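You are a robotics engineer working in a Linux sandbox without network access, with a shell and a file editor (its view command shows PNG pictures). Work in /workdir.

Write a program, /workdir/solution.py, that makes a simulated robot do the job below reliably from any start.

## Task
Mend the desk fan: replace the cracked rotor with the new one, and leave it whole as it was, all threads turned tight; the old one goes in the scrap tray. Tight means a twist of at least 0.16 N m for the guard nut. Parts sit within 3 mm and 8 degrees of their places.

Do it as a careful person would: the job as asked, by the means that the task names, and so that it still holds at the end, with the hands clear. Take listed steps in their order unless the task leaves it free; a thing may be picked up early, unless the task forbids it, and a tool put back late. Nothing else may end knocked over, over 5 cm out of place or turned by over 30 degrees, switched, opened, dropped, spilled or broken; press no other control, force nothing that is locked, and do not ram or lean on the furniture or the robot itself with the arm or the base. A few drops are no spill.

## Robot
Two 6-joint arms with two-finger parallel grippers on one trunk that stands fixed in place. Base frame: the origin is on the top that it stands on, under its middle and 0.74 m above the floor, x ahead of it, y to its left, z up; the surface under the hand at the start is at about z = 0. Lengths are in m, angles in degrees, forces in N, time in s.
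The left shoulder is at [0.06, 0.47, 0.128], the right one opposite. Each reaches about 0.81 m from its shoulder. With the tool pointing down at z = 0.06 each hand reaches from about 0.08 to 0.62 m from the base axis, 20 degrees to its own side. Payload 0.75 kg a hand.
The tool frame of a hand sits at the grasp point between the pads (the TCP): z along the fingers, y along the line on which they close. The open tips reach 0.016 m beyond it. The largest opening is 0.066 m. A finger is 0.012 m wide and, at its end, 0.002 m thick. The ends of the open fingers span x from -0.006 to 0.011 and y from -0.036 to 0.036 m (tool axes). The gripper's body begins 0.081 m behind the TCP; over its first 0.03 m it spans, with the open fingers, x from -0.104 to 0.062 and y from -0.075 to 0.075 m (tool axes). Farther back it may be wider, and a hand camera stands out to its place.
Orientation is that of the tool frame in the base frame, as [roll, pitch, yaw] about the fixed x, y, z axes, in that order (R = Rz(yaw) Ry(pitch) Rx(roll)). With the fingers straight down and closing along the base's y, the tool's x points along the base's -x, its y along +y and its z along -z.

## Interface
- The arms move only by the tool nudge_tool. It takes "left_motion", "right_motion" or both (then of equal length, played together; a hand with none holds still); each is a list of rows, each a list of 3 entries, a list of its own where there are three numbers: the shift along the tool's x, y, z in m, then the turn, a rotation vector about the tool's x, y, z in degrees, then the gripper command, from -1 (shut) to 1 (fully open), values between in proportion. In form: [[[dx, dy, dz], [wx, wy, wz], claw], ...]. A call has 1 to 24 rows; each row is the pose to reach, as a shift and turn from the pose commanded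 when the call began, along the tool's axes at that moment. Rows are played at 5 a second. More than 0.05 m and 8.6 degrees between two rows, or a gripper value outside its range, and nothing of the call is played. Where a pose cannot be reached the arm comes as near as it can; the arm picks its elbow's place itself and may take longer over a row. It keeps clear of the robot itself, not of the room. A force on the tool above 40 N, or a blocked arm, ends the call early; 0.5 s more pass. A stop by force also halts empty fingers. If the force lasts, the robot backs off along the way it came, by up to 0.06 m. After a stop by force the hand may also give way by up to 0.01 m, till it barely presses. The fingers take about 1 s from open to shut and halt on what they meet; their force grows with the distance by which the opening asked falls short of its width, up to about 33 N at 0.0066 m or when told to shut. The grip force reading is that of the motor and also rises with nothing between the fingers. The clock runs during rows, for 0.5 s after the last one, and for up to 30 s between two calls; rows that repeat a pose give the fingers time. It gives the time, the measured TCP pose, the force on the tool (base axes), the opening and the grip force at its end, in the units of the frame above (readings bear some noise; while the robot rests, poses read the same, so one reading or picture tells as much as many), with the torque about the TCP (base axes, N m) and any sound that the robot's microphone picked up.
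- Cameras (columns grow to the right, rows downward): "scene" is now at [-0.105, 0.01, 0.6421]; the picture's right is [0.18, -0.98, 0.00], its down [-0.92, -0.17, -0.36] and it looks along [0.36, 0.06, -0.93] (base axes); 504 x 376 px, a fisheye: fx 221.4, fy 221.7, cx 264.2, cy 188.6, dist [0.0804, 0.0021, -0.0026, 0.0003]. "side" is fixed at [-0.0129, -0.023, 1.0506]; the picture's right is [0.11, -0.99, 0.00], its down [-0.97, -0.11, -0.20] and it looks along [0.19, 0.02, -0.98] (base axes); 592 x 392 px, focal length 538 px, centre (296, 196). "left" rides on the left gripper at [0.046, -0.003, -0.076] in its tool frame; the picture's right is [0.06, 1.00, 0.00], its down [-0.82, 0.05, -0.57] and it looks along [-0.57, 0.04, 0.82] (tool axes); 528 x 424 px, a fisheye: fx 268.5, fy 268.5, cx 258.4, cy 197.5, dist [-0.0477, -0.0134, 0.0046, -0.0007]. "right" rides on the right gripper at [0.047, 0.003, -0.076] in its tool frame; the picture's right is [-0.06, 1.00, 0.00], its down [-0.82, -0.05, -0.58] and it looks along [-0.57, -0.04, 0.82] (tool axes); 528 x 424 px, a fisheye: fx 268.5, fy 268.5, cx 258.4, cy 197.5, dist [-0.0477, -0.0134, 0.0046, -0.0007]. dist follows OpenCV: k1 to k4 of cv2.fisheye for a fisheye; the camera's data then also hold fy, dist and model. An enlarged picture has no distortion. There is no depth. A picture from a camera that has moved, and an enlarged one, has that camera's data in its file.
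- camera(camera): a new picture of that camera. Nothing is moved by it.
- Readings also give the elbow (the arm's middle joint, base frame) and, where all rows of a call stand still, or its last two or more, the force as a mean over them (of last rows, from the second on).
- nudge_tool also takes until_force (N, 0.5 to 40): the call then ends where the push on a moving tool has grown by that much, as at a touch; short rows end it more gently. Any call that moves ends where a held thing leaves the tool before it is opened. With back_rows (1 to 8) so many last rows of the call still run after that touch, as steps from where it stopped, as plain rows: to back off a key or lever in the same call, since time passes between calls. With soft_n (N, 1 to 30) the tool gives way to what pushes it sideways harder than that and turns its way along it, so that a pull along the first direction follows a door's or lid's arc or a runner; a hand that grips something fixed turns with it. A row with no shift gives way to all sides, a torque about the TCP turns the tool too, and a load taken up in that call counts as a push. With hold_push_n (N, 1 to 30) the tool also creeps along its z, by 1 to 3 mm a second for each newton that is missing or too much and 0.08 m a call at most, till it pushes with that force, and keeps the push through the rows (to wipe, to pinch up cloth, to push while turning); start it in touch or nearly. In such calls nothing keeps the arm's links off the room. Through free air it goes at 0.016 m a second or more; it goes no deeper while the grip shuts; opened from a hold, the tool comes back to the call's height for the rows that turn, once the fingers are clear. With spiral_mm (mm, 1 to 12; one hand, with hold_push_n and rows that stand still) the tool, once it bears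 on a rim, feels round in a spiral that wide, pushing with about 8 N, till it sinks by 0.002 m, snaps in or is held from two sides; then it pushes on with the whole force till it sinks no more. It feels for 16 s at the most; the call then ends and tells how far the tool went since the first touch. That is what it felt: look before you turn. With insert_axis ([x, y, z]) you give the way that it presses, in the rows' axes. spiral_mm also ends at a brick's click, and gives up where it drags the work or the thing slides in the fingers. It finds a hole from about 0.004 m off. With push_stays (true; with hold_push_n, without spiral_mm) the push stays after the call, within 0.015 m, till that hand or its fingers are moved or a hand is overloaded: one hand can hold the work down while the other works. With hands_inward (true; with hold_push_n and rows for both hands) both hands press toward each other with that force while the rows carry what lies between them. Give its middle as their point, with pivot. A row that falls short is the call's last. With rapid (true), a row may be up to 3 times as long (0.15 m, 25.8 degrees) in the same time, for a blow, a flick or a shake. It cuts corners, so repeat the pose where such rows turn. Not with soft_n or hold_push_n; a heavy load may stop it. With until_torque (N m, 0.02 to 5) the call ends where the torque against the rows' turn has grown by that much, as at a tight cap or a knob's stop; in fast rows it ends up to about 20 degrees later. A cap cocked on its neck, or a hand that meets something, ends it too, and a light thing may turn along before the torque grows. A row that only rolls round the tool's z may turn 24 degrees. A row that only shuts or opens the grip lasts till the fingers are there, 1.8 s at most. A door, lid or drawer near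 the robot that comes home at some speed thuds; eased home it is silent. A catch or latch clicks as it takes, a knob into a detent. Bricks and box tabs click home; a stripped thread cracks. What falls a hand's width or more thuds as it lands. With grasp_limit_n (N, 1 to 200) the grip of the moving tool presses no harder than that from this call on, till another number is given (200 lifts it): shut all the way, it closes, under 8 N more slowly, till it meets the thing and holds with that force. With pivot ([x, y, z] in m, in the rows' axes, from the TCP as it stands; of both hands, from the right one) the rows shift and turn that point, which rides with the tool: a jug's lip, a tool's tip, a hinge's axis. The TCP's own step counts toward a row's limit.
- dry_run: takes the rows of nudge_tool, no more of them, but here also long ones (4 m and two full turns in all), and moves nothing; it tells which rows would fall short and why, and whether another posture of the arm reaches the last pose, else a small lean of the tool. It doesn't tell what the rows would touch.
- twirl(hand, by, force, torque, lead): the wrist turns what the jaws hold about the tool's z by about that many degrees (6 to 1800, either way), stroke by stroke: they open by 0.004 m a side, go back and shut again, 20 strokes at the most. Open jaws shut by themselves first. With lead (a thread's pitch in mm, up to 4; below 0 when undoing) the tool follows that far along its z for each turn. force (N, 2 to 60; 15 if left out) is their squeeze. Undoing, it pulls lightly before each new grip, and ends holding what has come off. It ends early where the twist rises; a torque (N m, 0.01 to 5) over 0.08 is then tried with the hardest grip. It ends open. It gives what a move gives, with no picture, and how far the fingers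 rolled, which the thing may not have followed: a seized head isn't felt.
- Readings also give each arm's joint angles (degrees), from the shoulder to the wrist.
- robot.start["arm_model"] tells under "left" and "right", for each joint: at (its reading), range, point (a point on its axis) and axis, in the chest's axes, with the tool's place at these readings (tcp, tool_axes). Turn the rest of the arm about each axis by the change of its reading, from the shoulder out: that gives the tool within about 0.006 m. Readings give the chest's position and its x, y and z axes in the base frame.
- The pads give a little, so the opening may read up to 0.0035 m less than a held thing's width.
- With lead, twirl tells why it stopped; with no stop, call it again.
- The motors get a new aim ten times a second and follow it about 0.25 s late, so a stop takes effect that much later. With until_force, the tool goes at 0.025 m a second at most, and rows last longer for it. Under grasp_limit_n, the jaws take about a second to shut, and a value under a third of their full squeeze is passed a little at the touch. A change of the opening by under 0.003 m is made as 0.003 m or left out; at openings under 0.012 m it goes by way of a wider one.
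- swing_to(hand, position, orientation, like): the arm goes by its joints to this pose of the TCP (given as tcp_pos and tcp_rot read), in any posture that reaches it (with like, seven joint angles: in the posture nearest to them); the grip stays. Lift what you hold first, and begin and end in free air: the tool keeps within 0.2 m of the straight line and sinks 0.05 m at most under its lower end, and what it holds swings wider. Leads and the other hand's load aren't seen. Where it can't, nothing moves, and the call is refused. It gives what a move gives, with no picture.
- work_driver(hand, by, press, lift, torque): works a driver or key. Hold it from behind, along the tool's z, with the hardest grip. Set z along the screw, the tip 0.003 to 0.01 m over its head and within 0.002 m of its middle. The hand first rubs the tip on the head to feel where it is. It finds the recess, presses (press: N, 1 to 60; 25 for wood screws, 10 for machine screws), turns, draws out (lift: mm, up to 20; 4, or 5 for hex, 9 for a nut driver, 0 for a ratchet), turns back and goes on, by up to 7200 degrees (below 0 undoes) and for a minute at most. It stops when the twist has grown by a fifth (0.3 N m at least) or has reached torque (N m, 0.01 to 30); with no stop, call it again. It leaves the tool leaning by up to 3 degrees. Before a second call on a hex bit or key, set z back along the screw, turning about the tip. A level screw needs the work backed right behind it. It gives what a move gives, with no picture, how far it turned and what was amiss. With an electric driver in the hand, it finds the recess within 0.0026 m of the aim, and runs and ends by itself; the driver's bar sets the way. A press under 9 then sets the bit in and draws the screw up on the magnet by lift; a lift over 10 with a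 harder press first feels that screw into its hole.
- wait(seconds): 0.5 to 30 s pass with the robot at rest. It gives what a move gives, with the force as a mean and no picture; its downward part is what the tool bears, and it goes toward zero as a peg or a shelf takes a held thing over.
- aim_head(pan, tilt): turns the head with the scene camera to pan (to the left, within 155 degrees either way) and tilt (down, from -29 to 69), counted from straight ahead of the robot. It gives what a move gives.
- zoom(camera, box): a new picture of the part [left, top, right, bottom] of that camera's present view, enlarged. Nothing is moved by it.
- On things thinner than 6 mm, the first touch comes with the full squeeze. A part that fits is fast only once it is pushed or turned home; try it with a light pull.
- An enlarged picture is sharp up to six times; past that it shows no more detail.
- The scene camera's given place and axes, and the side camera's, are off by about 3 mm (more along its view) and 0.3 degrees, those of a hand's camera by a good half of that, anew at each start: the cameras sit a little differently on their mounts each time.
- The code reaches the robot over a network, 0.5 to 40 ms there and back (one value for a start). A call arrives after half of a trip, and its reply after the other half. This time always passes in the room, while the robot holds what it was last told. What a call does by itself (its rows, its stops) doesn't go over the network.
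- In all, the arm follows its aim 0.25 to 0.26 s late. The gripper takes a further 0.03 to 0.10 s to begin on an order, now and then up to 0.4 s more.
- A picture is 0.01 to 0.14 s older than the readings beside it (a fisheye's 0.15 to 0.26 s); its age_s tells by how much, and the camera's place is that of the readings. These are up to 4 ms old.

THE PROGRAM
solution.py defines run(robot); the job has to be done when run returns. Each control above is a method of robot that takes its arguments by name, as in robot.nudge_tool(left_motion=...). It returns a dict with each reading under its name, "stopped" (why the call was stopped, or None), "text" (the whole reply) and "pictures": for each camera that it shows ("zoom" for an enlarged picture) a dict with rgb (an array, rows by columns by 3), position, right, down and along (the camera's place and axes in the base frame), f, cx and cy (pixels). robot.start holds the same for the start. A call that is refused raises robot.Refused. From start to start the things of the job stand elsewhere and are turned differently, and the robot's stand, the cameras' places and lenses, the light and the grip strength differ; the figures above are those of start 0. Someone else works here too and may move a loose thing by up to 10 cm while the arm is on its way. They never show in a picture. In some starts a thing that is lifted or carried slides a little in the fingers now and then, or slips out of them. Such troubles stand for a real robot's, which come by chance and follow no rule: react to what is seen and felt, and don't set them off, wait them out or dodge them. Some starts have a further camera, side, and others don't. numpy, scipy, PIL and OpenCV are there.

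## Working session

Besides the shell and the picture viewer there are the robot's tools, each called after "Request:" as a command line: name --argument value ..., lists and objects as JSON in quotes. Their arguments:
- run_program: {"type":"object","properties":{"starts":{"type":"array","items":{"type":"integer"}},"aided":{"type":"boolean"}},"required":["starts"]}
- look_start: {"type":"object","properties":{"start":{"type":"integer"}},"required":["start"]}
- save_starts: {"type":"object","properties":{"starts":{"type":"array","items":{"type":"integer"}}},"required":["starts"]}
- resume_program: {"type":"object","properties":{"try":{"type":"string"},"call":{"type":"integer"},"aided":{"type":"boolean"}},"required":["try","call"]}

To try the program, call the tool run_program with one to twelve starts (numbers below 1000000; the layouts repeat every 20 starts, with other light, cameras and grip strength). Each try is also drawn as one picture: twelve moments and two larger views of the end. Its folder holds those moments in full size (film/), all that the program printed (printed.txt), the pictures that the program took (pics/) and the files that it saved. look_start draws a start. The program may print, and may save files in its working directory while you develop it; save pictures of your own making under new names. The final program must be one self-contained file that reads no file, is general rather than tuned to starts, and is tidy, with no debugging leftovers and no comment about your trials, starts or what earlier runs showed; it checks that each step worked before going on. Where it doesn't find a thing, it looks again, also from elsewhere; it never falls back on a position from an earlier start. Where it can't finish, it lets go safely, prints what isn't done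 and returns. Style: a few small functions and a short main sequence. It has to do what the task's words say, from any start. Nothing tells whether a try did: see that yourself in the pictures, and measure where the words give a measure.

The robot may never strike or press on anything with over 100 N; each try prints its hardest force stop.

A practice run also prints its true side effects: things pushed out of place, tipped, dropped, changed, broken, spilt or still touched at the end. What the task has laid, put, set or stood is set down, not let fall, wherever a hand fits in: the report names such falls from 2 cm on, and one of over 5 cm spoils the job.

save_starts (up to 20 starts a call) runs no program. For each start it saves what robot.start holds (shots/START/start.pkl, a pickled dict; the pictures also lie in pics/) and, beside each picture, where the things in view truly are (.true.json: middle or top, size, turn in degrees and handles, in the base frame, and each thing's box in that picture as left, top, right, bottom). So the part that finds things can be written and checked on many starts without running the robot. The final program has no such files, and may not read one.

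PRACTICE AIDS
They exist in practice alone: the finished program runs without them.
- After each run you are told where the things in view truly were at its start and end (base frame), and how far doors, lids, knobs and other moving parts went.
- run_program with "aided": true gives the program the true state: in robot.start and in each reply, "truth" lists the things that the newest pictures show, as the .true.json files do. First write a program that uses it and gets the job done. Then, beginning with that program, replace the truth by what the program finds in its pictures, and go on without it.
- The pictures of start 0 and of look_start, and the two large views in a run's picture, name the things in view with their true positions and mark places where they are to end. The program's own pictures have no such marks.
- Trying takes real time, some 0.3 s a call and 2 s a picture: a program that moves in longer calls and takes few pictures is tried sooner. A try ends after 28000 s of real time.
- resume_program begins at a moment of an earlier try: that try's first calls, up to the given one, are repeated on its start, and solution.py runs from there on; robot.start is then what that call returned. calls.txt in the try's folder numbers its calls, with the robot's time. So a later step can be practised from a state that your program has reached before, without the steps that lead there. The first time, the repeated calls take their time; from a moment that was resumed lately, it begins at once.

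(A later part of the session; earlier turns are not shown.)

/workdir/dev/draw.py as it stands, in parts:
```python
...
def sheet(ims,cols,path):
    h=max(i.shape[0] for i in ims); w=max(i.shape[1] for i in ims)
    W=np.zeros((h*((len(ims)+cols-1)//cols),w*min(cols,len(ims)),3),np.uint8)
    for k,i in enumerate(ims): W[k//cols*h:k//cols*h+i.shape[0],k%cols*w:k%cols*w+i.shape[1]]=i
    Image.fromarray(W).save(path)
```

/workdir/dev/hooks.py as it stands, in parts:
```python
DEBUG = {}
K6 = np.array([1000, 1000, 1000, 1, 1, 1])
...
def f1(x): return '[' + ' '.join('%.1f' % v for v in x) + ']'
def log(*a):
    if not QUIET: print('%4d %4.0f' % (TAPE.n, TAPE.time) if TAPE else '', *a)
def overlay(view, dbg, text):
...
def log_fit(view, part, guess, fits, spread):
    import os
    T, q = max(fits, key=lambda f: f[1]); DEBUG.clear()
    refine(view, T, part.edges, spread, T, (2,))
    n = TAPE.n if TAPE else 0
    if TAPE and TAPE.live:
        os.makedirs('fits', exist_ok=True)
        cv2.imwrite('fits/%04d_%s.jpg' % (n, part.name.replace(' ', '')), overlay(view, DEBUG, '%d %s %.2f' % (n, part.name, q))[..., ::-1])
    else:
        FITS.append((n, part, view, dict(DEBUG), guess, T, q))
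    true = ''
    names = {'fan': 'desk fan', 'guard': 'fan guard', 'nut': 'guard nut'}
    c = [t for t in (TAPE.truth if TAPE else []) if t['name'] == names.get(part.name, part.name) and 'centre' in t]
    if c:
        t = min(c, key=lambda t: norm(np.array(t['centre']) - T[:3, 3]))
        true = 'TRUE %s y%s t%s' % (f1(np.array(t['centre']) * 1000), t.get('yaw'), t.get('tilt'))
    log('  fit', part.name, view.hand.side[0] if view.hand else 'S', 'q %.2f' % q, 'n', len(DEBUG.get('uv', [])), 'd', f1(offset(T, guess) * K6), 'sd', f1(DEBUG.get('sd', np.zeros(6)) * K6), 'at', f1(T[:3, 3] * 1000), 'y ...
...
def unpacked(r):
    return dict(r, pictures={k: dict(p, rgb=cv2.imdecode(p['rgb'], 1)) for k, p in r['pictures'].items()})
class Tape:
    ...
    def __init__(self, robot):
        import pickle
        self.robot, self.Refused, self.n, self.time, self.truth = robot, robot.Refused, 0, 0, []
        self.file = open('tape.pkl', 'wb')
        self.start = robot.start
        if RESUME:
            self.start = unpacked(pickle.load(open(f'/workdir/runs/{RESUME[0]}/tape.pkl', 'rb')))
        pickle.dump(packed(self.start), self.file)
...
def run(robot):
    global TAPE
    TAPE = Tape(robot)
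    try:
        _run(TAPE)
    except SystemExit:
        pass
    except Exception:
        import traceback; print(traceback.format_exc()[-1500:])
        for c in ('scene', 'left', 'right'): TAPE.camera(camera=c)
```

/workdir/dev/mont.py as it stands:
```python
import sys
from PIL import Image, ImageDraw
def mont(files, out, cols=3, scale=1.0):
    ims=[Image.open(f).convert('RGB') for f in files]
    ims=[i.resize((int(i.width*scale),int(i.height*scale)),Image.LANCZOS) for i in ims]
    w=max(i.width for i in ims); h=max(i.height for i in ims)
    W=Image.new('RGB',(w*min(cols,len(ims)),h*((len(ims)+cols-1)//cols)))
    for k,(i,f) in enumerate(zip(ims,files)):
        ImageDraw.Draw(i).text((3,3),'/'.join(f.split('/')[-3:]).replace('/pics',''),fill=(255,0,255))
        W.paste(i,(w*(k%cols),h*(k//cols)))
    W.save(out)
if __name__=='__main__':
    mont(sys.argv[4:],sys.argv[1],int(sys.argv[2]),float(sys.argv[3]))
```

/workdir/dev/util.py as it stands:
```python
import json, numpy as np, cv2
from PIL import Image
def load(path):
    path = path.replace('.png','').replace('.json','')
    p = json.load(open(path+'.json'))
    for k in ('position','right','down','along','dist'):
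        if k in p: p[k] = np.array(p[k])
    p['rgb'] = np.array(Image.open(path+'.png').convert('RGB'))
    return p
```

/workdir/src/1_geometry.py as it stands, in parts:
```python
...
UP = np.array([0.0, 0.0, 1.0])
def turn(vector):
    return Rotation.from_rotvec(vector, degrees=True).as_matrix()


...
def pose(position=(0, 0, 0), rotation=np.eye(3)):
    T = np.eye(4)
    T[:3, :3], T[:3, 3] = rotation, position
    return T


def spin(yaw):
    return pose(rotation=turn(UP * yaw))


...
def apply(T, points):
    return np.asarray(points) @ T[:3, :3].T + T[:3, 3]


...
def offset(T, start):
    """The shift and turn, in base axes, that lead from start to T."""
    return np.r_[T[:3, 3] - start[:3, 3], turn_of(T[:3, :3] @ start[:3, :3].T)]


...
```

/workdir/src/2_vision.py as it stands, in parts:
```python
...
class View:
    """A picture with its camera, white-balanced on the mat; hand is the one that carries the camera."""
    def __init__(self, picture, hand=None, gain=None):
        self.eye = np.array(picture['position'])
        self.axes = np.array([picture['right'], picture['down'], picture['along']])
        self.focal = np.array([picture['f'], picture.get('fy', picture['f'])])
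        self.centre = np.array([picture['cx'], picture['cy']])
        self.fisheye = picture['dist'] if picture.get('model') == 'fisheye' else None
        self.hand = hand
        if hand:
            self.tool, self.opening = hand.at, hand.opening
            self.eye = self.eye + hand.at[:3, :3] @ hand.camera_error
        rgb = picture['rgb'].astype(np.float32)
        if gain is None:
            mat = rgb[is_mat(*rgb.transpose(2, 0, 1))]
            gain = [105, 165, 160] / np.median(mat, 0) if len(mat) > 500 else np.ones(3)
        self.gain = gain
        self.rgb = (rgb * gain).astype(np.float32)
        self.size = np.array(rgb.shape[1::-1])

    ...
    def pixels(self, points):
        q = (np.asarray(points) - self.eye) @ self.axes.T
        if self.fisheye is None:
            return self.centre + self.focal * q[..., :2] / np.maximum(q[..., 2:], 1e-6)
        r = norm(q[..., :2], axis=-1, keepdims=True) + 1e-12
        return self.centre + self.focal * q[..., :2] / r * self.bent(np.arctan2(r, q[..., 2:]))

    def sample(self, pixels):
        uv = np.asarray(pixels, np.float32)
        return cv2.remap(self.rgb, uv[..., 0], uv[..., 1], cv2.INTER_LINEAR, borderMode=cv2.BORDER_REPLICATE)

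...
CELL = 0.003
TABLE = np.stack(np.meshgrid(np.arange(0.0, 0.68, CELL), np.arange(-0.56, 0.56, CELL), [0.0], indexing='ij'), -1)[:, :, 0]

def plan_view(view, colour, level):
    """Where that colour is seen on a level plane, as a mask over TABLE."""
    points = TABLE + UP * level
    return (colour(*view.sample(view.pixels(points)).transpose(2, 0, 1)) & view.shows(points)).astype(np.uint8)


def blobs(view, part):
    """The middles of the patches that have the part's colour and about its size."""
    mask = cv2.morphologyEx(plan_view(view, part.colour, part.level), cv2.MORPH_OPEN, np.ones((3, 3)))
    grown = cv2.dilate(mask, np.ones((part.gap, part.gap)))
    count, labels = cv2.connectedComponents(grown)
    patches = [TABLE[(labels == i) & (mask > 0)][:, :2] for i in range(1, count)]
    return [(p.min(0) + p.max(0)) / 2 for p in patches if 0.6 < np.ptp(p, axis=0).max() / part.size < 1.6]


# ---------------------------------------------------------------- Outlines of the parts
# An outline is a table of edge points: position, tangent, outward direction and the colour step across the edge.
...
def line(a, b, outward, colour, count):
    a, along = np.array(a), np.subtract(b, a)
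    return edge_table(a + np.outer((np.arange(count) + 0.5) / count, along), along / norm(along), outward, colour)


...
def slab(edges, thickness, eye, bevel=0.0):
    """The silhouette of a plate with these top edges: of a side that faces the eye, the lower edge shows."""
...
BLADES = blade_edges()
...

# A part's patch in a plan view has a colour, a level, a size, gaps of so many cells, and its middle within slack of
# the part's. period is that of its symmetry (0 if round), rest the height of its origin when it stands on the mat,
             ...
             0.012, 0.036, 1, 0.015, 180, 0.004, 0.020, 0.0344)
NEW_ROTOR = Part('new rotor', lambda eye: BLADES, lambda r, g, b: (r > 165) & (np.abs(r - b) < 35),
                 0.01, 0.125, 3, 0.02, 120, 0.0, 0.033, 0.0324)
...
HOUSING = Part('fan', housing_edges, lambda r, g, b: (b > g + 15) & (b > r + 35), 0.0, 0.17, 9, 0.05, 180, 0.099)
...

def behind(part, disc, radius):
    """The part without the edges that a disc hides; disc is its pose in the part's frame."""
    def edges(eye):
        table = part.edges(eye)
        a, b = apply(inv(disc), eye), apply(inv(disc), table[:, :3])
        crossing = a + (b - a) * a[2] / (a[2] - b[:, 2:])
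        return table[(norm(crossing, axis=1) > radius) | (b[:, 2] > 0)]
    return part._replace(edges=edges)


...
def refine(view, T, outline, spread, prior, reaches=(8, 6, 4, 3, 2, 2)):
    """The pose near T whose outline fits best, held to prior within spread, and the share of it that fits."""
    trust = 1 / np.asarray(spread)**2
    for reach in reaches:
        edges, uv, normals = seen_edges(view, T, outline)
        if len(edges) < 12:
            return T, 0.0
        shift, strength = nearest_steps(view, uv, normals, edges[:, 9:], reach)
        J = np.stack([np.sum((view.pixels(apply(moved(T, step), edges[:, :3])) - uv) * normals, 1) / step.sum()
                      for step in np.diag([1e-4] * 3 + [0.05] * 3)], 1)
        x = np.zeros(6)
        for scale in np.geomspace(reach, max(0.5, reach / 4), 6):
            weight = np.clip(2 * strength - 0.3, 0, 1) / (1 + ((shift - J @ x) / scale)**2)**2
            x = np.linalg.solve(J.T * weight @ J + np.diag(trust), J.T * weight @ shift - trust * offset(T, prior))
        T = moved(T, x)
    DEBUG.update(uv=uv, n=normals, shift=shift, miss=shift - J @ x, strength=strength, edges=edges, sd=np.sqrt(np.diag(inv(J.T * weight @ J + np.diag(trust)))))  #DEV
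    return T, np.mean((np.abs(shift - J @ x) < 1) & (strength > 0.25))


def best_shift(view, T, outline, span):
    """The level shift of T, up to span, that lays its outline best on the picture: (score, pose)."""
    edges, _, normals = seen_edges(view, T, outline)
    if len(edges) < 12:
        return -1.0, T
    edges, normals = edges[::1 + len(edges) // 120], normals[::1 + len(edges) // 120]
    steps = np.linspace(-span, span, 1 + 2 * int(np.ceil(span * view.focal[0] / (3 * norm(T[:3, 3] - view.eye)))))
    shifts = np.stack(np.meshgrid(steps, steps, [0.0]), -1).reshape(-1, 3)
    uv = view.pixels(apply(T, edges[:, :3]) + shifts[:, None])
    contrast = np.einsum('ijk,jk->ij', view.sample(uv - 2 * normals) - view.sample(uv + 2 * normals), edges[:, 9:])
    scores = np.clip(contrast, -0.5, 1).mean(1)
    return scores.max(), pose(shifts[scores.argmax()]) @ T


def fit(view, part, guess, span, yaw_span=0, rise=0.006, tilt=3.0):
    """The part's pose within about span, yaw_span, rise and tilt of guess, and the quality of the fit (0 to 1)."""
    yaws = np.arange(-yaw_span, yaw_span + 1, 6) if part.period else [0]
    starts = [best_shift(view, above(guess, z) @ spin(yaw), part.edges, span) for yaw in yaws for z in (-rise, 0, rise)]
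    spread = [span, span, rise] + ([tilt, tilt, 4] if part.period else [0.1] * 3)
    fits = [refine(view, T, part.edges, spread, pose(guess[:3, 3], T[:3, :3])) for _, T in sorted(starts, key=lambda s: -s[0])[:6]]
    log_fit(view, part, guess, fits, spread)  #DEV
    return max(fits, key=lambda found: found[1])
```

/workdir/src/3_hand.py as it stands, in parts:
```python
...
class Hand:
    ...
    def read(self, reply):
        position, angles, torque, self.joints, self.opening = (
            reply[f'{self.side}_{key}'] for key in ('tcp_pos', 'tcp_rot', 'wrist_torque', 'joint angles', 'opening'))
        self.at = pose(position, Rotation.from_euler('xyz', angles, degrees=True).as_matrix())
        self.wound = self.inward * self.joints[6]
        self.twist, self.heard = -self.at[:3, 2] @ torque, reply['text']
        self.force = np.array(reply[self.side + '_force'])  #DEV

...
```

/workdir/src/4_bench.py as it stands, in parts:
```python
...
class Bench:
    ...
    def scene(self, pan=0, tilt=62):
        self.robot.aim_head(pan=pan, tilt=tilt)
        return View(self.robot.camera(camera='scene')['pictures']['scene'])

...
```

```bash
cd /workdir; sed -i "s|    if not QUIET: print('%4d %4.0f' % (TAPE.n, TAPE.time) if TAPE else '', \*a)|    if not QUIET: print('%4d %4.0f' % (TAPE.n, TAPE.time) if TAPE else '', *a, **({'file': TAPE.log, 'flush': True} if TAPE and TAPE.live else {}))|; s|        self.file = open('tape.pkl', 'wb')|        self.file, self.log = open('tape.pkl', 'wb'), open('log.txt', 'w')|; s|import traceback; print(traceback.format_exc()\[-1500:\])|import traceback; log(traceback.format_exc()); print('CRASH', TAPE.n, traceback.format_exc().strip().split('\\\\n')[-1][:200])|" dev/hooks.py; grep -n "CRASH\|TAPE.log" dev/hooks.py | cut -c1-200; sed -n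 '/step 2/,/Traceback/p' runs/032_start1/printed.txt | cut -c1-220 | grep -v sink;  sed -n '/step 3/,/Traceback/p' runs/032_start19/printed.txt | cut -c1-200 | head -16
```

```text
11:    if not QUIET: print('%4d %4.0f' % (TAPE.n, TAPE.time) if TAPE else '', *a, **({'file': TAPE.log, 'flush': True} if TAPE and TAPE.live else {}))
92:        import traceback; log(traceback.format_exc()); print('CRASH', TAPE.n, traceback.format_exc().strip().split('\n')[-1][:200])
 154  256 ==== step 2 taking the guard off
 160  265   fit fan S q 0.82 n 246 d [25.9 5.5 -0.6 0.1 0.1 -26.0] sd [0.5 0.1 0.7 0.2 0.2 0.2] at [280.9 11.0 98.4] y-116 t0.1 TRUE [279.0 11.0 53.0] y-116.0 t0
 162  268   spot [30.0 190.0 0.0] margin 0.011
 165  274   fit fan l q 0.93 n 178 d [-8.3 -4.0 1.5 -0.3 -0.4 2.1] sd [0.2 0.3 0.2 0.4 0.3 0.1] at [272.6 7.0 100.5] y-114 t2.9 TRUE [279.0 11.0 53.0] y-116.0 t0
 168  281   settle 3 [0.4 0.2 -1.2 0.3 0.2 -0.0] bias [0.2 0.3 -3.5 0.3 0.5 0.2]
 169  281   fit fan l q 0.93 n 166 d [1.1 1.9 -0.6 0.2 0.1 0.4] sd [0.1 0.2 0.1 0.2 0.2 0.1] at [273.7 8.9 99.9] y-113 t2.9 TRUE [279.0 11.0 53.0] y-116.0 t0
 169  281   tilt left [-2.8 -0.8 0.0] fan read - scene [-7.2 -2.2 0.9 -1.8 2.2 2.5]
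 171  285   settle 2 [-0.5 0.3 -0.2 -0.0 -0.1 -0.2] bias [-0.4 0.6 -5.1 0.4 0.5 -0.0]
 176  294   fit guard l q 0.95 n 126 d [0.5 -1.1 0.1 -0.2 -0.0 0.2] sd [0.2 0.1 0.1 0.2 0.2 0.1] at [30.5 189.2 58.1] y174 t2.1 TRUE [38.0 190.0 62.0] y170.0 t0
 177  297   settle 1 [-0.6 1.8 2.3 0.3 0.1 0.3] bias [-0.9 1.8 -3.5 0.6 0.5 0.1]
 181  300   down [1.6 -2.5 1.4 -0.6 -0.2 -0.2] [-1.6 -2.6 10.8]
 186  305   fit guard l q 0.93 n 150 d [-1.0 -0.5 -0.5 0.3 -0.7 -0.3] sd [0.2 0.1 0.1 0.2 0.2 0.1] at [30.6 187.1 4.9] y173 t2.1 TRUE [38.0 188.0 9.0] y169.0 t0
 186  305 ==== step 3 scrapping the cracked rotor
 192  315   fit fan S q 1.00 n 202 d [-46.0 -4.9 -2.9 0.1 -0.2 -26.0] sd [0.5 0.1 0.7 0.2 0.2 0.2] at [282.5 11.1 96.1] y-116 t0.2 TRUE [279.0 11.0 53.0] y-116.0 t0
 195  319   fit scrap tray S q 0.76 n 80 d [0.8 2.1 -7.5 -0.5 -0.2 -15.5] sd [0.8 0.7 1.3 0.3 0.3 0.2] at [267.8 331.6 -7.5] y-106 t0.5 TRUE [260.0 326.0 15.0] y-105.0 t0
 199  326   fit fan r q 0.93 n 143 d [-1.0 3.0 1.4 -1.0 -3.3 2.2] sd [0.2 1.1 0.5 0.3 0.4 0.4] at [281.5 14.2 100.4] y-114 t1.7 TRUE [279.0 11.0 53.0] y-116.0 t0
 201  331   settle 2 [1.7 -0.2 -0.5 0.0 -0.1 -0.3] bias [0.0 0.5 -6.4 -0.6 0.5 -0.1]
 202  331   fit fan r q 0.87 n 90 d [-0.7 -0.9 0.2 -0.0 0.0 -0.0] sd [0.2 1.3 0.5 0.3 0.3 4.0] at [280.8 13.3 100.6] y-114 t1.7 TRUE [279.0 11.0 53.0] y-116.0 t0
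 204  335   settle 1 [-0.5 -0.2 -1.5 -0.2 0.0 0.0] bias [-0.4 0.4 -7.4 -0.7 0.5 -0.1]
 208  342   fit fan l q 0.62 n 152 d [-3.5 -17.5 0.2 -1.8 0.8 -7.6] sd [0.4 0.5 0.6 0.6 0.5 0.4] at [279.0 -6.4 99.2] y-124 t4.6 TRUE [280.0 1.0 53.0] y-124.0 t0
 210  347   settle 2 [0.2 -1.1 -1.0 -0.1 -0.0 0.0] bias [-0.8 -0.6 -4.6 0.2 0.4 0.1]
 211  347   fit fan l q 0.89 n 137 d [-1.5 6.0 1.8 2.0 -1.1 2.4] sd [0.2 0.3 0.1 0.2 0.2 0.2] at [277.5 -0.4 101.0] y-121 t2.5 TRUE [280.0 1.0 53.0] y-124.0 t0
 211  347   tilt left [-2.4 -0.4 0.0] fan read - scene [-5.0 -11.5 2.0 -1.5 2.0 -5.3]
 212  347   fit cracked rotor l q 0.80 n 94 d [0.1 -1.3 1.8 -0.5 -0.5 -10.2] sd [0.1 0.2 0.2 0.3 0.3 0.2] at [276.4 -2.5 68.7] y-131 t2.4 TRUE [278.0 0.0 78.0] y-124.0 t0
 218  360   settle 5 [-0.4 -0.2 -3.8 0.2 -0.0 -0.3] bias [-2.2 1.2 -16.0 1.8 1.0 -0.2]
 220  362   pull 8 [0.0 -0.1 0.2 0.0 -0.0 -0.1] [ 4.6 -3.3  8.8] | [2.4 -0.2 7.6 0.6 -0.3 -0.4] [ -3.1 -12.2  19. ]
 221  363   pull 11 [-0.2 -0.1 0.2 0.1 -0.1 0.1] [-1.8 11.6 -1.6] | [2.3 -0.2 7.6 0.6 -0.1 -0.4] [-2.4 -9.8 28.1]
 222  364   pull 14 [-0.5 -0.1 0.5 0.2 -0.3 -0.0] [-4.6 11.6 -5.9] | [2.1 0.0 7.5 0.6 0.0 -0.5] [ -3.6 -16.7  28.8]
 223  365   pull 17 [-0.7 -0.3 0.5 0.2 -0.3 -0.1] [ -5.1  12.8 -10.6] | [1.9 -0.1 7.3 0.5 0.0 -0.5] [ -3.7 -15.3  34.7]
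 224  366   pull 20 [-0.9 -0.4 0.7 0.2 -0.3 -0.2] [ -9.4  18.6 -17.1] | [1.7 0.0 6.5 0.3 0.1 -0.5] [ -6.6 -18.2  33.7]
 225  367   pull 23 [-1.0 -0.5 0.9 0.2 -0.3 -0.3] [ -3.3  10.6 -15.7] | [1.7 0.0 6.3 0.3 0.1 -0.5] [ -3.5 -15.9  35.7]
 226  368   pull 26 [-1.9 -1.1 1.5 0.1 -0.5 -1.0] [ -8.7  15.4 -20. ] | [1.1 0.4 5.9 0.3 0.2 -0.5] [ -4.2 -14.5  34.5]
 227  369   !! nudge_tool ['heard: pop']
 227  369   pull 29 [0.3 -11.5 24.7 -3.3 -0.9 0.3] [ 1.2 -0.3 -6.4] | [2.6 -0.6 3.2 -0.0 0.4 -0.7] [ -2.5 -12.   34.9]
 230  373   !! nudge_tool ['stopped in row 3 (left hand): the force on the tool passed its limit at 40 N (the readings are from after the stop) (hand on the other arm); the commanded pose is now the measured one']
Traceback (most recent call last):
```

```bash
cd /workdir && for s in 1 0 5 19; do echo == $s; grep "true \[" runs/032_start$s/printed.txt | sed "s/.*'fan', \[[^]]*\], \([-0-9.]*\),.*'nut', \[[^,]*,[^,]*, \([0-9.]*\)\], \([-0-9.]*\), \([0-9]*\).*/\1:\2:\3:\4/" | tr '\n' ' '; echo; grep "tilt \|gap" runs/032_start$s/printed.txt | cut -c1-120; done; python3 dev/mont.py /tmp/b.png 2 .6 runs/032_start{1,19}/film.png
```

```text
== 1
-127.0:0.107:157.0:0 -126.0:0.108:78.0:0 -124.0:0.109:3.0:0 -122.0:0.109:-75.0:1 -121.0:0.11:-149.0:0 -120.0:0.111:133.0:0 -118.0:0.112:57.0:0 -117.0:0.113:32.0:2 -117.0:0.107:165.0:0 -117.0:0.108:90.0:0 -117.0:0.109:12.0:0 -117.0:0.11:-63.0:0 -116.0:0.11:-140.0:0 -116.0:0.111:145.0:0 -116.0:0.112:70.0:0 -116.0:0.113:44.0:3 
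  16   31   tilt right [1.9 -0.5 0.0] fan read - scene [-9.2 5.3 -0.4 1.2 1.5 2.8]
  60  104   gap [23.9 33.8] rise [10.6]
  92  153   tilt left [-3.0 -0.4 0.0] fan read - scene [-2.5 -3.8 5.2 -1.9 2.3 3.1]
 140  236   gap [22.1 32.0] rise [10.5]
 169  281   tilt left [-2.8 -0.8 0.0] fan read - scene [-7.2 -2.2 0.9 -1.8 2.2 2.5]
 211  347   tilt left [-2.4 -0.4 0.0] fan read - scene [-5.0 -11.5 2.0 -1.5 2.0 -5.3]
== 0
-95.0:0.107:-172.0:0 -95.0:0.108:110.0:0 -95.0:0.109:35.0:0 -95.0:0.11:-42.0:0 -95.0:0.11:-119.0:0 -94.0:0.111:166.0:0 -94.0:0.112:89.0:0 -94.0:0.113:65.0:3 -94.0:0.107:-174.0:0 -94.0:0.108:111.0:0 -94.0:0.109:33.0:0 -94.0:0.11:-43.0:0 -94.0:0.11:-118.0:0 -95.0:0.111:165.0:0 -95.0:0.112:91.0:0 -94.0:0.113:65.0:4 
  16   30   tilt right [4.1 0.1 0.0] fan read - scene [-1.5 -3.7 0.9 1.0 4.0 -2.3]
  61  103   gap [21.4 33.5] rise [12.7]
  93  152   tilt left [-6.8 -1.8 0.0] fan read - scene [-15.6 -3.7 12.8 -3.8 5.9 -4.0]
 137  224   gap [21.6 32.5] rise [11.3]
== 5
-95.0:0.107:-172.0:0 -95.0:0.108:115.0:0 -94.0:0.109:39.0:0 -95.0:0.11:-35.0:0 -95.0:0.11:-112.0:0 -95.0:0.111:174.0:0 -95.0:0.112:97.0:0 -95.0:0.113:74.0:2 -95.0:0.107:-169.0:0 -95.0:0.108:113.0:0 -95.0:0.109:38.0:0 -94.0:0.11:-41.0:0 -94.0:0.11:-118.0:0 -94.0:0.111:167.0:0 -94.0:0.112:90.0:0 -94.0:0.114:67.0:3 
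  18   34   tilt right [0.8 -0.2 0.0] fan read - scene [-3.6 5.9 -0.0 0.7 0.5 -1.2]
  63  112   gap [22.1 30.1] rise [8.9]
  94  161   tilt left [-0.3 0.3 0.0] fan read - scene [-7.9 6.0 -2.1 0.0 0.5 -1.9]
 138  237   gap [23.8 31.8] rise [8.7]
 169  284   tilt right [0.5 -0.1 0.0] fan read - scene [-5.6 6.5 -1.3 0.4 0.4 -0.8]
== 19
-51.0:0.107:-126.0:0 -51.0:0.108:156.0:0 -51.0:0.109:80.0:0 -51.0:0.11:5.0:0 -51.0:0.11:-71.0:0 -50.0:0.111:-146.0:0 -50.0:0.112:137.0:0 -50.0:0.113:115.0:2 -49.0:0.107:-126.0:0 -49.0:0.108:160.0:0 -49.0:0.109:84.0:0 -49.0:0.11:9.0:0 -49.0:0.11:-68.0:0 -48.0:0.111:-142.0:0 -49.0:0.112:141.0:0 -49.0:0.113:117.0:1 
  18   34   tilt right [5.7 1.5 0.0] fan read - scene [-2.2 1.2 10.2 1.4 5.7 -3.6]
  63  109   gap [24.1 35.8] rise [11.8]
  96  164   tilt left [0.3 -3.8 0.0] fan read - scene [-10.9 -12.7 4.0 -3.7 -0.8 0.6]
 146  250   gap [21.3 33.0] rise [12.2]
 175  291   tilt right [5.7 1.3 0.0] fan read - scene [-8.2 -3.6 3.0 0.5 5.8 -2.7]
 221  356   tilt left [0.1 -3.5 0.0] fan read - scene [-9.2 -15.2 0.5 -3.3 -1.1 -5.5]
```

```bash
cd /workdir && ls runs/032_start1/pics | tail -8; ls runs/032_start1/film; python3 dev/mont.py /tmp/b.png 3 1 $(ls runs/032_start1/pics/*.png | tail -3) $(ls runs/032_start19/pics/*.png | tail -3)
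```

```text
245_left.json
245_left.png
265_scene.json
265_scene.png
266_left.json
266_left.png
267_right.json
267_right.png
00_0s.png
01_23s.png
02_48s.png
03_74s.png
04_102s.png
05_134s.png
06_158s.png
07_197s.png
08_248s.png
09_283s.png
10_319s.png
11_373s.png
```

View /tmp/b.png

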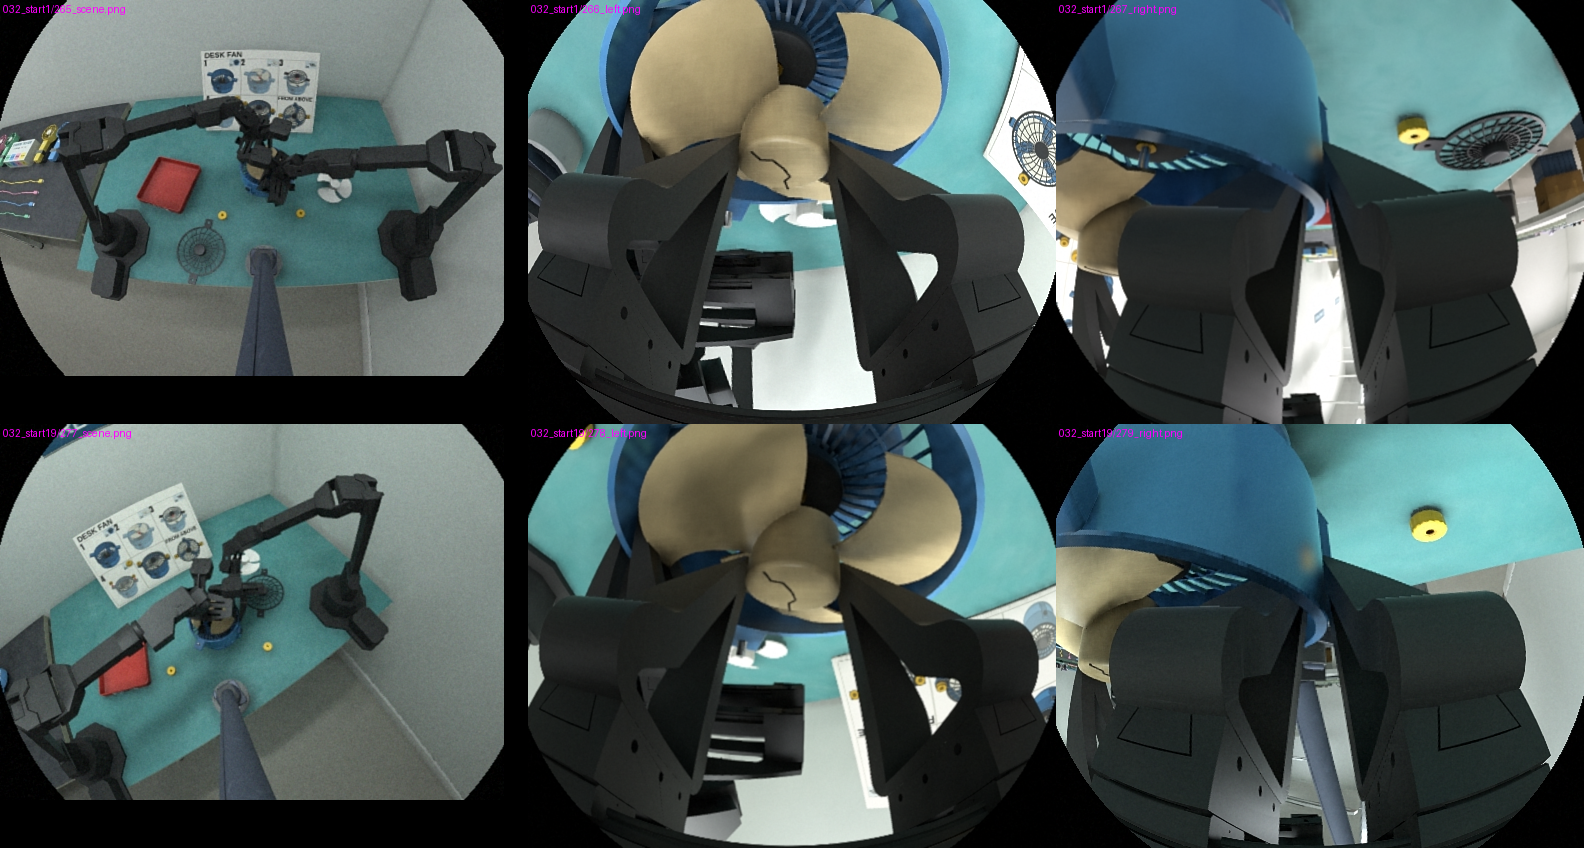

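```bash
cd /workdir && cat > dev/off.py <<'E'
import sys, pickle, glob, re, json, time, os; sys.path.insert(0,'/workdir/dev')
for f in sorted(glob.glob('/workdir/src/*.py')) + ['/workdir/dev/hooks.py']: exec(compile(open(f).read(), f, 'exec'))
from util import load; from draw import *
def start(i): return pickle.load(open(f'/workdir/shots/{i}/start.pkl','rb'))
def things(i): return json.load(open(glob.glob(f'/workdir/shots/{i}/pics/*scene.true.json')[0]))['things']
def tape(run):
    f = open(glob.glob(f'/workdir/runs/{run}/tape.pkl')[0], 'rb'); out = {0: ('start', {}, pickle.load(f))}
    while True:
        try: n, name, kw, r = pickle.load(f)
        except EOFError: return out
        out[n] = name, kw, r
def pic(t, n): return list(unpacked(t[n][2])['pictures'].values())[0]
def true(t, n, name): return [x for x in t[n][2].get('truth', []) if x['name'] == name and 'centre' in x]
E
cat > dev/t1.py <<'E'
exec(open('/workdir/dev/off.py').read())
t=tape('032_start5'); ims=[]
n=[k for k in t if t[k][0]=='camera' and k>191][0]
v=View(pic(t,n))
m=plan_view(v,HOUSING.colour,0)
ims.append(v.rgb.clip(0,255).astype(np.uint8)); 
top=v.sample(v.pixels(TABLE)).clip(0,255).astype(np.uint8); top[m>0]=(255,0,255)
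ims.append(cv2.resize(top[::-1,::-1],None,fx=1.5,fy=1.5))
print(blobs(v,HOUSING))
for f in ('032_start19/fits/0201_scraptray','032_start1/fits/0195_scraptray','032_start5/fits/0222_scraptray','032_start5/fits/0218_fan'):
    im=cv2.imread(f'runs/{f}.jpg')[...,::-1]; ims.append(cv2.resize(im,(520,520*im.shape[0]//im.shape[1]),interpolation=cv2.INTER_AREA))
sheet(ims,3,'/tmp/b.png')
E
python3 dev/t1.py
```

```text
[]
```

View /tmp/b.png

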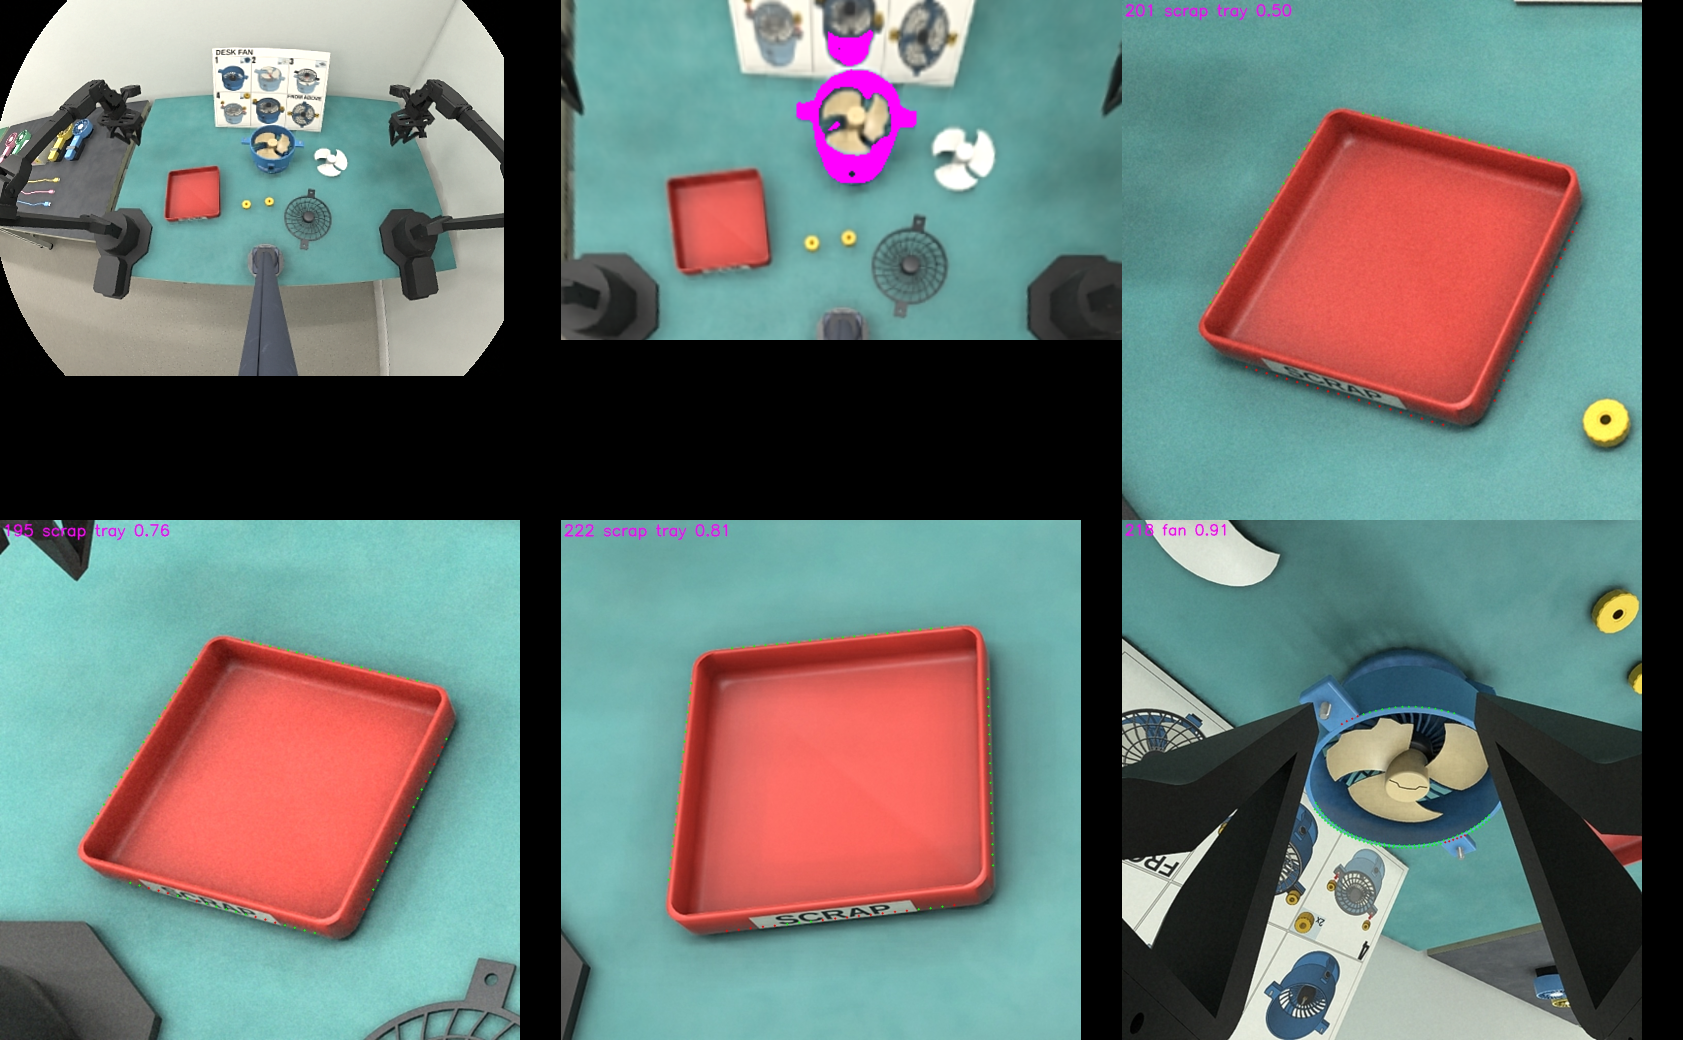

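```bash
cd /workdir && python3 - <<'E'
p='/workdir/src/2_vision.py'; s=open(p).read()
def rep(a,b,cnt=1):
    global s
    assert a in s, a
    s=s.replace(a,b)
rep('''            self.eye = self.eye + hand.at[:3, :3] @ hand.camera_error
''','''            self.eye = apply(hand.true_from_read, self.eye) + hand.at[:3, :3] @ hand.camera_error
            self.axes = self.axes @ hand.true_from_read[:3, :3].T
''')
rep("np.arange(0.0, 0.68, CELL)","np.arange(-0.12, 0.68, CELL)")
a=s.index('def blobs('); b=s.index('# ---------------------------------------------------------------- Outlines')
s=s[:a]+'''def patches(view, part):
    """The middles of the clearest patches that have the part's colour and about its size."""
    mask, width = plan_view(view, part.colour, part.level).astype(np.float32), part.size / CELL
    score = cv2.GaussianBlur(mask, (0, 0), width / 3) - cv2.GaussianBlur(mask, (0, 0), width / 1.5)
    peaks = (score == cv2.dilate(score, np.ones((int(width) | 1,) * 2))) & (score > 0.07)
    return TABLE[peaks][np.argsort(-score[peaks])[:4], :2]


'''+s[b:]
a=s.index("# A part's patch"); b=s.index('def behind(')
s=s[:a]+'''# A part shows in a plan view as a patch of some colour, level and size, whose middle is within slack of its own.
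# period is that of its symmetry (0 if round), rest the height of its origin when it stands on the mat, grip the
# height of the TCP over that origin, and width what the fingers read on it.
Part = namedtuple('Part', 'name edges colour level size slack period rest grip width', defaults=(0.0, 0.0, 0.0))
NUT = Part('nut', nut_edges, lambda r, g, b: (r > b + 55) & (g > b + 40) & (b < 0.6 * r),
           0.012, 0.026, 0.012, 0, 0.0, 0.0215, 0.0246)
GUARD = Part('guard', guard_edges, lambda r, g, b: (g < 140) & (g < r + 42) & (r < g + 15) & (b < g + 15),
             0.006, 0.15, 0.02, 180, 0.004, 0.020, 0.0344)
NEW_ROTOR = Part('new rotor', lambda eye: BLADES, lambda r, g, b: (r > 165) & (np.abs(r - b) < 35),
                 0.01, 0.125, 0.02, 120, 0.0, 0.0335, 0.0324)
OLD_ROTOR = NEW_ROTOR._replace(name='cracked rotor', colour=lambda r, g, b: (r > b + 30) & (g > b + 15) & (b > 0.5 * r))
HOUSING = Part('fan', housing_edges, lambda r, g, b: (b > g + 15) & (b > r + 35), 0.0, 0.2, 0.055, 180, 0.099)
COVERED_FAN = HOUSING._replace(edges=guard_edges)
TRAY = Part('scrap tray', tray_edges, lambda r, g, b: r > g + 50, 0.02, 0.2, 0.025, 90)


'''+s[b:]
rep('''    """The pose near T whose outline fits best, held to prior within spread, and the share of it that fits."""''','''    """The pose near T whose outline fits best, held to prior within spread, and which of its edge points fit."""''')
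rep("            return T, 0.0\n","            return T, np.zeros(1)\n")
rep("    return T, np.mean((np.abs(shift - J @ x) < 1) & (strength > 0.25))","    return T, (np.abs(shift - J @ x) < 1) & (strength > 0.25)")
rep('''    edges, normals = edges[::1 + len(edges) // 120], normals[::1 + len(edges) // 120]
''','''    every = 1 + len(edges) // 120
    edges, normals = edges[::every], normals[::every]
''')
rep("    scores = np.clip(contrast, -0.5, 1).mean(1)","    scores = np.clip(contrast, -0.5, 1).sum(1) * every")
rep("    return max(fits, key=lambda found: found[1])","    T, fitting = max(fits, key=lambda found: found[1].sum())\n    return T, fitting.mean()")
open(p,'w').write(s)

p='/workdir/dev/hooks.py'; s=open(p).read()
rep("T, q = max(fits, key=lambda f: f[1]); DEBUG.clear()","T, q = max(fits, key=lambda f: f[1].sum()); q = q.mean(); DEBUG.clear()")
open(p,'w').write(s)
E
cat > dev/t1.py <<'E'
exec(open('/workdir/dev/off.py').read())
QUIET=True
ims=[]
for run in ('032_start1','032_start0','032_start5','032_start19'):
    t=tape(run)
    n=[k for k in t if t[k][0]=='camera' and 'scene' in t[k][2]['pictures'] and 'CR' not in ''][:-1][-1]
    v=View(pic(t,n))
    for part,name in ((HOUSING,'desk fan'),(TRAY,'scrap tray'),(NEW_ROTOR,'new rotor'),(GUARD,'fan guard'),(NUT,'guard nut'),(OLD_ROTOR,'cracked rotor')):
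        cs=np.array([x['centre'][:2] for x in true(t,n,name)])
        print(run,n,name,[f1(min(b-cs,key=norm)*1000) for b in patches(v,part)])
    top=v.sample(v.pixels(TABLE)).clip(0,255).astype(np.uint8); top[plan_view(v,GUARD.colour,0)>0]=(255,0,255); top[plan_view(v,OLD_ROTOR.colour,0)>0]=(0,255,0)
    ims.append(cv2.resize(top[::-1,::-1],None,fx=1.5,fy=1.5))
    for k in t:
        if t[k][0]=='zoom' and true(t,k,'scrap tray'):
            tr=[x for x in true(t,k,'scrap tray') if x['centre'][2]>.01][0]; z=View(pic(t,k),None,v.gain)
            if norm(z.pixels(np.array(tr['centre']))-z.centre)<40:
              for half,bev in ((.09,0),(.09,.003),(.089,.003),(.088,.003),(.088,0)):
                def te(eye):
                    sides = [(turn(UP * a)[:, 0], turn(UP * a)[:, 1]) for a in (0, 90, 180, 270)]
                    rim = [line(half * n - 0.07 * t + 0.03 * UP, half * n + 0.07 * t + 0.03 * UP, n, np.array([1,-1,0])/100, 20) for n, t in sides]
                    return slab(np.vstack(rim), 0.03, eye, bev)
                g=pose((*tr['centre'][:2],0))@spin(tr['yaw']); T,q=fit(z,TRAY._replace(edges=te),g,.01,0,.004,1); print('   tray',half,bev,'%.2f'%q,f1(offset(T,g)*K6))
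              break
sheet(ims,2,'/tmp/b.png')
for i in range(20):
    s=start(i); v=View(s['pictures']['scene']); th=things(i)
    out=[]
    for part,name in ((HOUSING,'desk fan'),(TRAY,'scrap tray'),(NEW_ROTOR,'new rotor')):
        c=[t for t in th if t['name']==name and 'centre' in t][0]['centre'][:2]
        P=patches(v,part); k=np.argmin(norm(P-c,axis=1)); out.append((int(k),len(P),f1((P[k]-c)*1000)))
    print(i,out)
E
python3 dev/t1.py
```

```text
032_start1 194 desk fan ['[12.0 -16.0]']
032_start1 194 scrap tray ['[7.0 2.0]']
032_start1 194 new rotor ['[0.0 -1.0]', '[426.0 56.0]', '[426.0 161.0]', '[291.0 335.0]']
032_start1 194 fan guard ['[-158.0 -376.0]', '[7.0 -1.0]', '[-158.0 -223.0]', '[640.0 -157.0]']
032_start1 194 guard nut ['[2.0 2.0]', '[1.0 1.0]', '[515.0 -46.0]', '[427.0 -68.0]']
032_start1 194 cracked rotor ['[50.0 3.0]', '[401.0 219.0]']
032_start0 157 desk fan ['[500.0 330.0]', '[263.0 111.0]']
032_start0 157 scrap tray ['[5.0 8.0]']
032_start0 157 new rotor ['[-3.0 1.0]', '[555.0 853.0]', '[555.0 -20.0]', '[378.0 598.0]']
032_start0 157 fan guard ['[53.0 5.0]', '[-211.0 17.0]', '[-100.0 476.0]', '[-100.0 -424.0]']
032_start0 157 guard nut ['[494.0 22.0]', '[-1.0 4.0]', '[-1.0 3.0]', '[473.0 -20.0]']
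032_start0 157 cracked rotor ['[6.0 25.0]', '[339.0 223.0]']
032_start5 221 desk fan ['[148.0 -7.0]', '[10.0 -7.0]']
032_start5 221 scrap tray ['[9.0 -2.0]']
032_start5 221 new rotor ['[2.0 -10.0]', '[326.0 8.0]', '[206.0 299.0]', '[326.0 116.0]']
032_start5 221 fan guard ['[8.0 -7.0]', '[-262.0 137.0]', '[341.0 692.0]', '[-262.0 -94.0]']
032_start5 221 guard nut ['[4.0 -3.0]', '[6.0 -3.0]', '[486.0 51.0]', '[402.0 -93.0]']
032_start5 221 cracked rotor ['[63.0 -8.0]']
032_start19 203 desk fan ['[77.0 -28.0]', '[368.0 68.0]']
032_start19 203 scrap tray ['[3.0 1.0]']
032_start19 203 new rotor ['[-3.0 -11.0]', '[282.0 475.0]', '[282.0 94.0]', '[282.0 199.0]']
032_start19 203 fan guard ['[283.0 -282.0]', '[1.0 -3.0]', '[-368.0 279.0]', '[-188.0 732.0]']
032_start19 203 guard nut ['[1.0 -2.0]', '[-1.0 -1.0]', '[487.0 -53.0]', '[445.0 -170.0]']
032_start19 203 cracked rotor ['[32.0 -2.0]', '[476.0 148.0]']
0 [(1, 2, '[-35.0 4.0]'), (0, 1, '[5.0 8.0]'), (0, 4, '[-3.0 1.0]')]
1 [(0, 2, '[-28.0 9.0]'), (0, 1, '[7.0 2.0]'), (0, 4, '[3.0 -1.0]')]
2 [(0, 2, '[-29.0 10.0]'), (0, 1, '[3.0 9.0]'), (0, 4, '[-2.0 -7.0]')]
3 [(0, 1, '[-27.0 1.0]'), (0, 1, '[11.0 5.0]'), (0, 4, '[3.0 1.0]')]
4 [(0, 2, '[-22.0 12.0]'), (0, 1, '[4.0 7.0]'), (0, 4, '[4.0 4.0]')]
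5 [(0, 2, '[-20.0 4.0]'), (0, 1, '[9.0 -2.0]'), (0, 4, '[2.0 -10.0]')]
6 [(0, 2, '[-31.0 18.0]'), (0, 1, '[9.0 7.0]'), (0, 4, '[-3.0 0.0]')]
7 [(0, 2, '[-22.0 4.0]'), (0, 1, '[5.0 2.0]'), (0, 4, '[-3.0 -5.0]')]
8 [(0, 2, '[-26.0 -2.0]'), (0, 1, '[14.0 9.0]'), (0, 4, '[3.0 3.0]')]
9 [(0, 2, '[-32.0 -1.0]'), (0, 1, '[1.0 1.0]'), (0, 4, '[-2.0 -4.0]')]
10 [(0, 2, '[-30.0 1.0]'), (0, 1, '[4.0 5.0]'), (0, 4, '[-4.0 0.0]')]
11 [(0, 2, '[-29.0 -13.0]'), (0, 1, '[5.0 0.0]'), (0, 4, '[1.0 -9.0]')]
12 [(0, 2, '[-21.0 9.0]'), (0, 1, '[8.0 4.0]'), (0, 4, '[3.0 -9.0]')]
13 [(0, 2, '[-27.0 7.0]'), (0, 1, '[4.0 7.0]'), (0, 4, '[-5.0 -3.0]')]
14 [(0, 2, '[-25.0 0.0]'), (0, 1, '[7.0 3.0]'), (0, 4, '[-4.0 -3.0]')]
15 [(0, 2, '[-30.0 3.0]'), (0, 1, '[2.0 0.0]'), (0, 4, '[-3.0 -5.0]')]
16 [(0, 2, '[-18.0 7.0]'), (0, 1, '[10.0 13.0]'), (0, 4, '[2.0 -1.0]')]
17 [(0, 2, '[-27.0 4.0]'), (0, 1, '[0.0 -1.0]'), (0, 4, '[-4.0 -9.0]')]
18 [(0, 2, '[-25.0 4.0]'), (0, 1, '[5.0 6.0]'), (0, 4, '[-2.0 -3.0]')]
19 [(0, 1, '[364.0 63.0]'), (0, 1, '[3.0 1.0]'), (0, 4, '[-3.0 -8.0]')]
```

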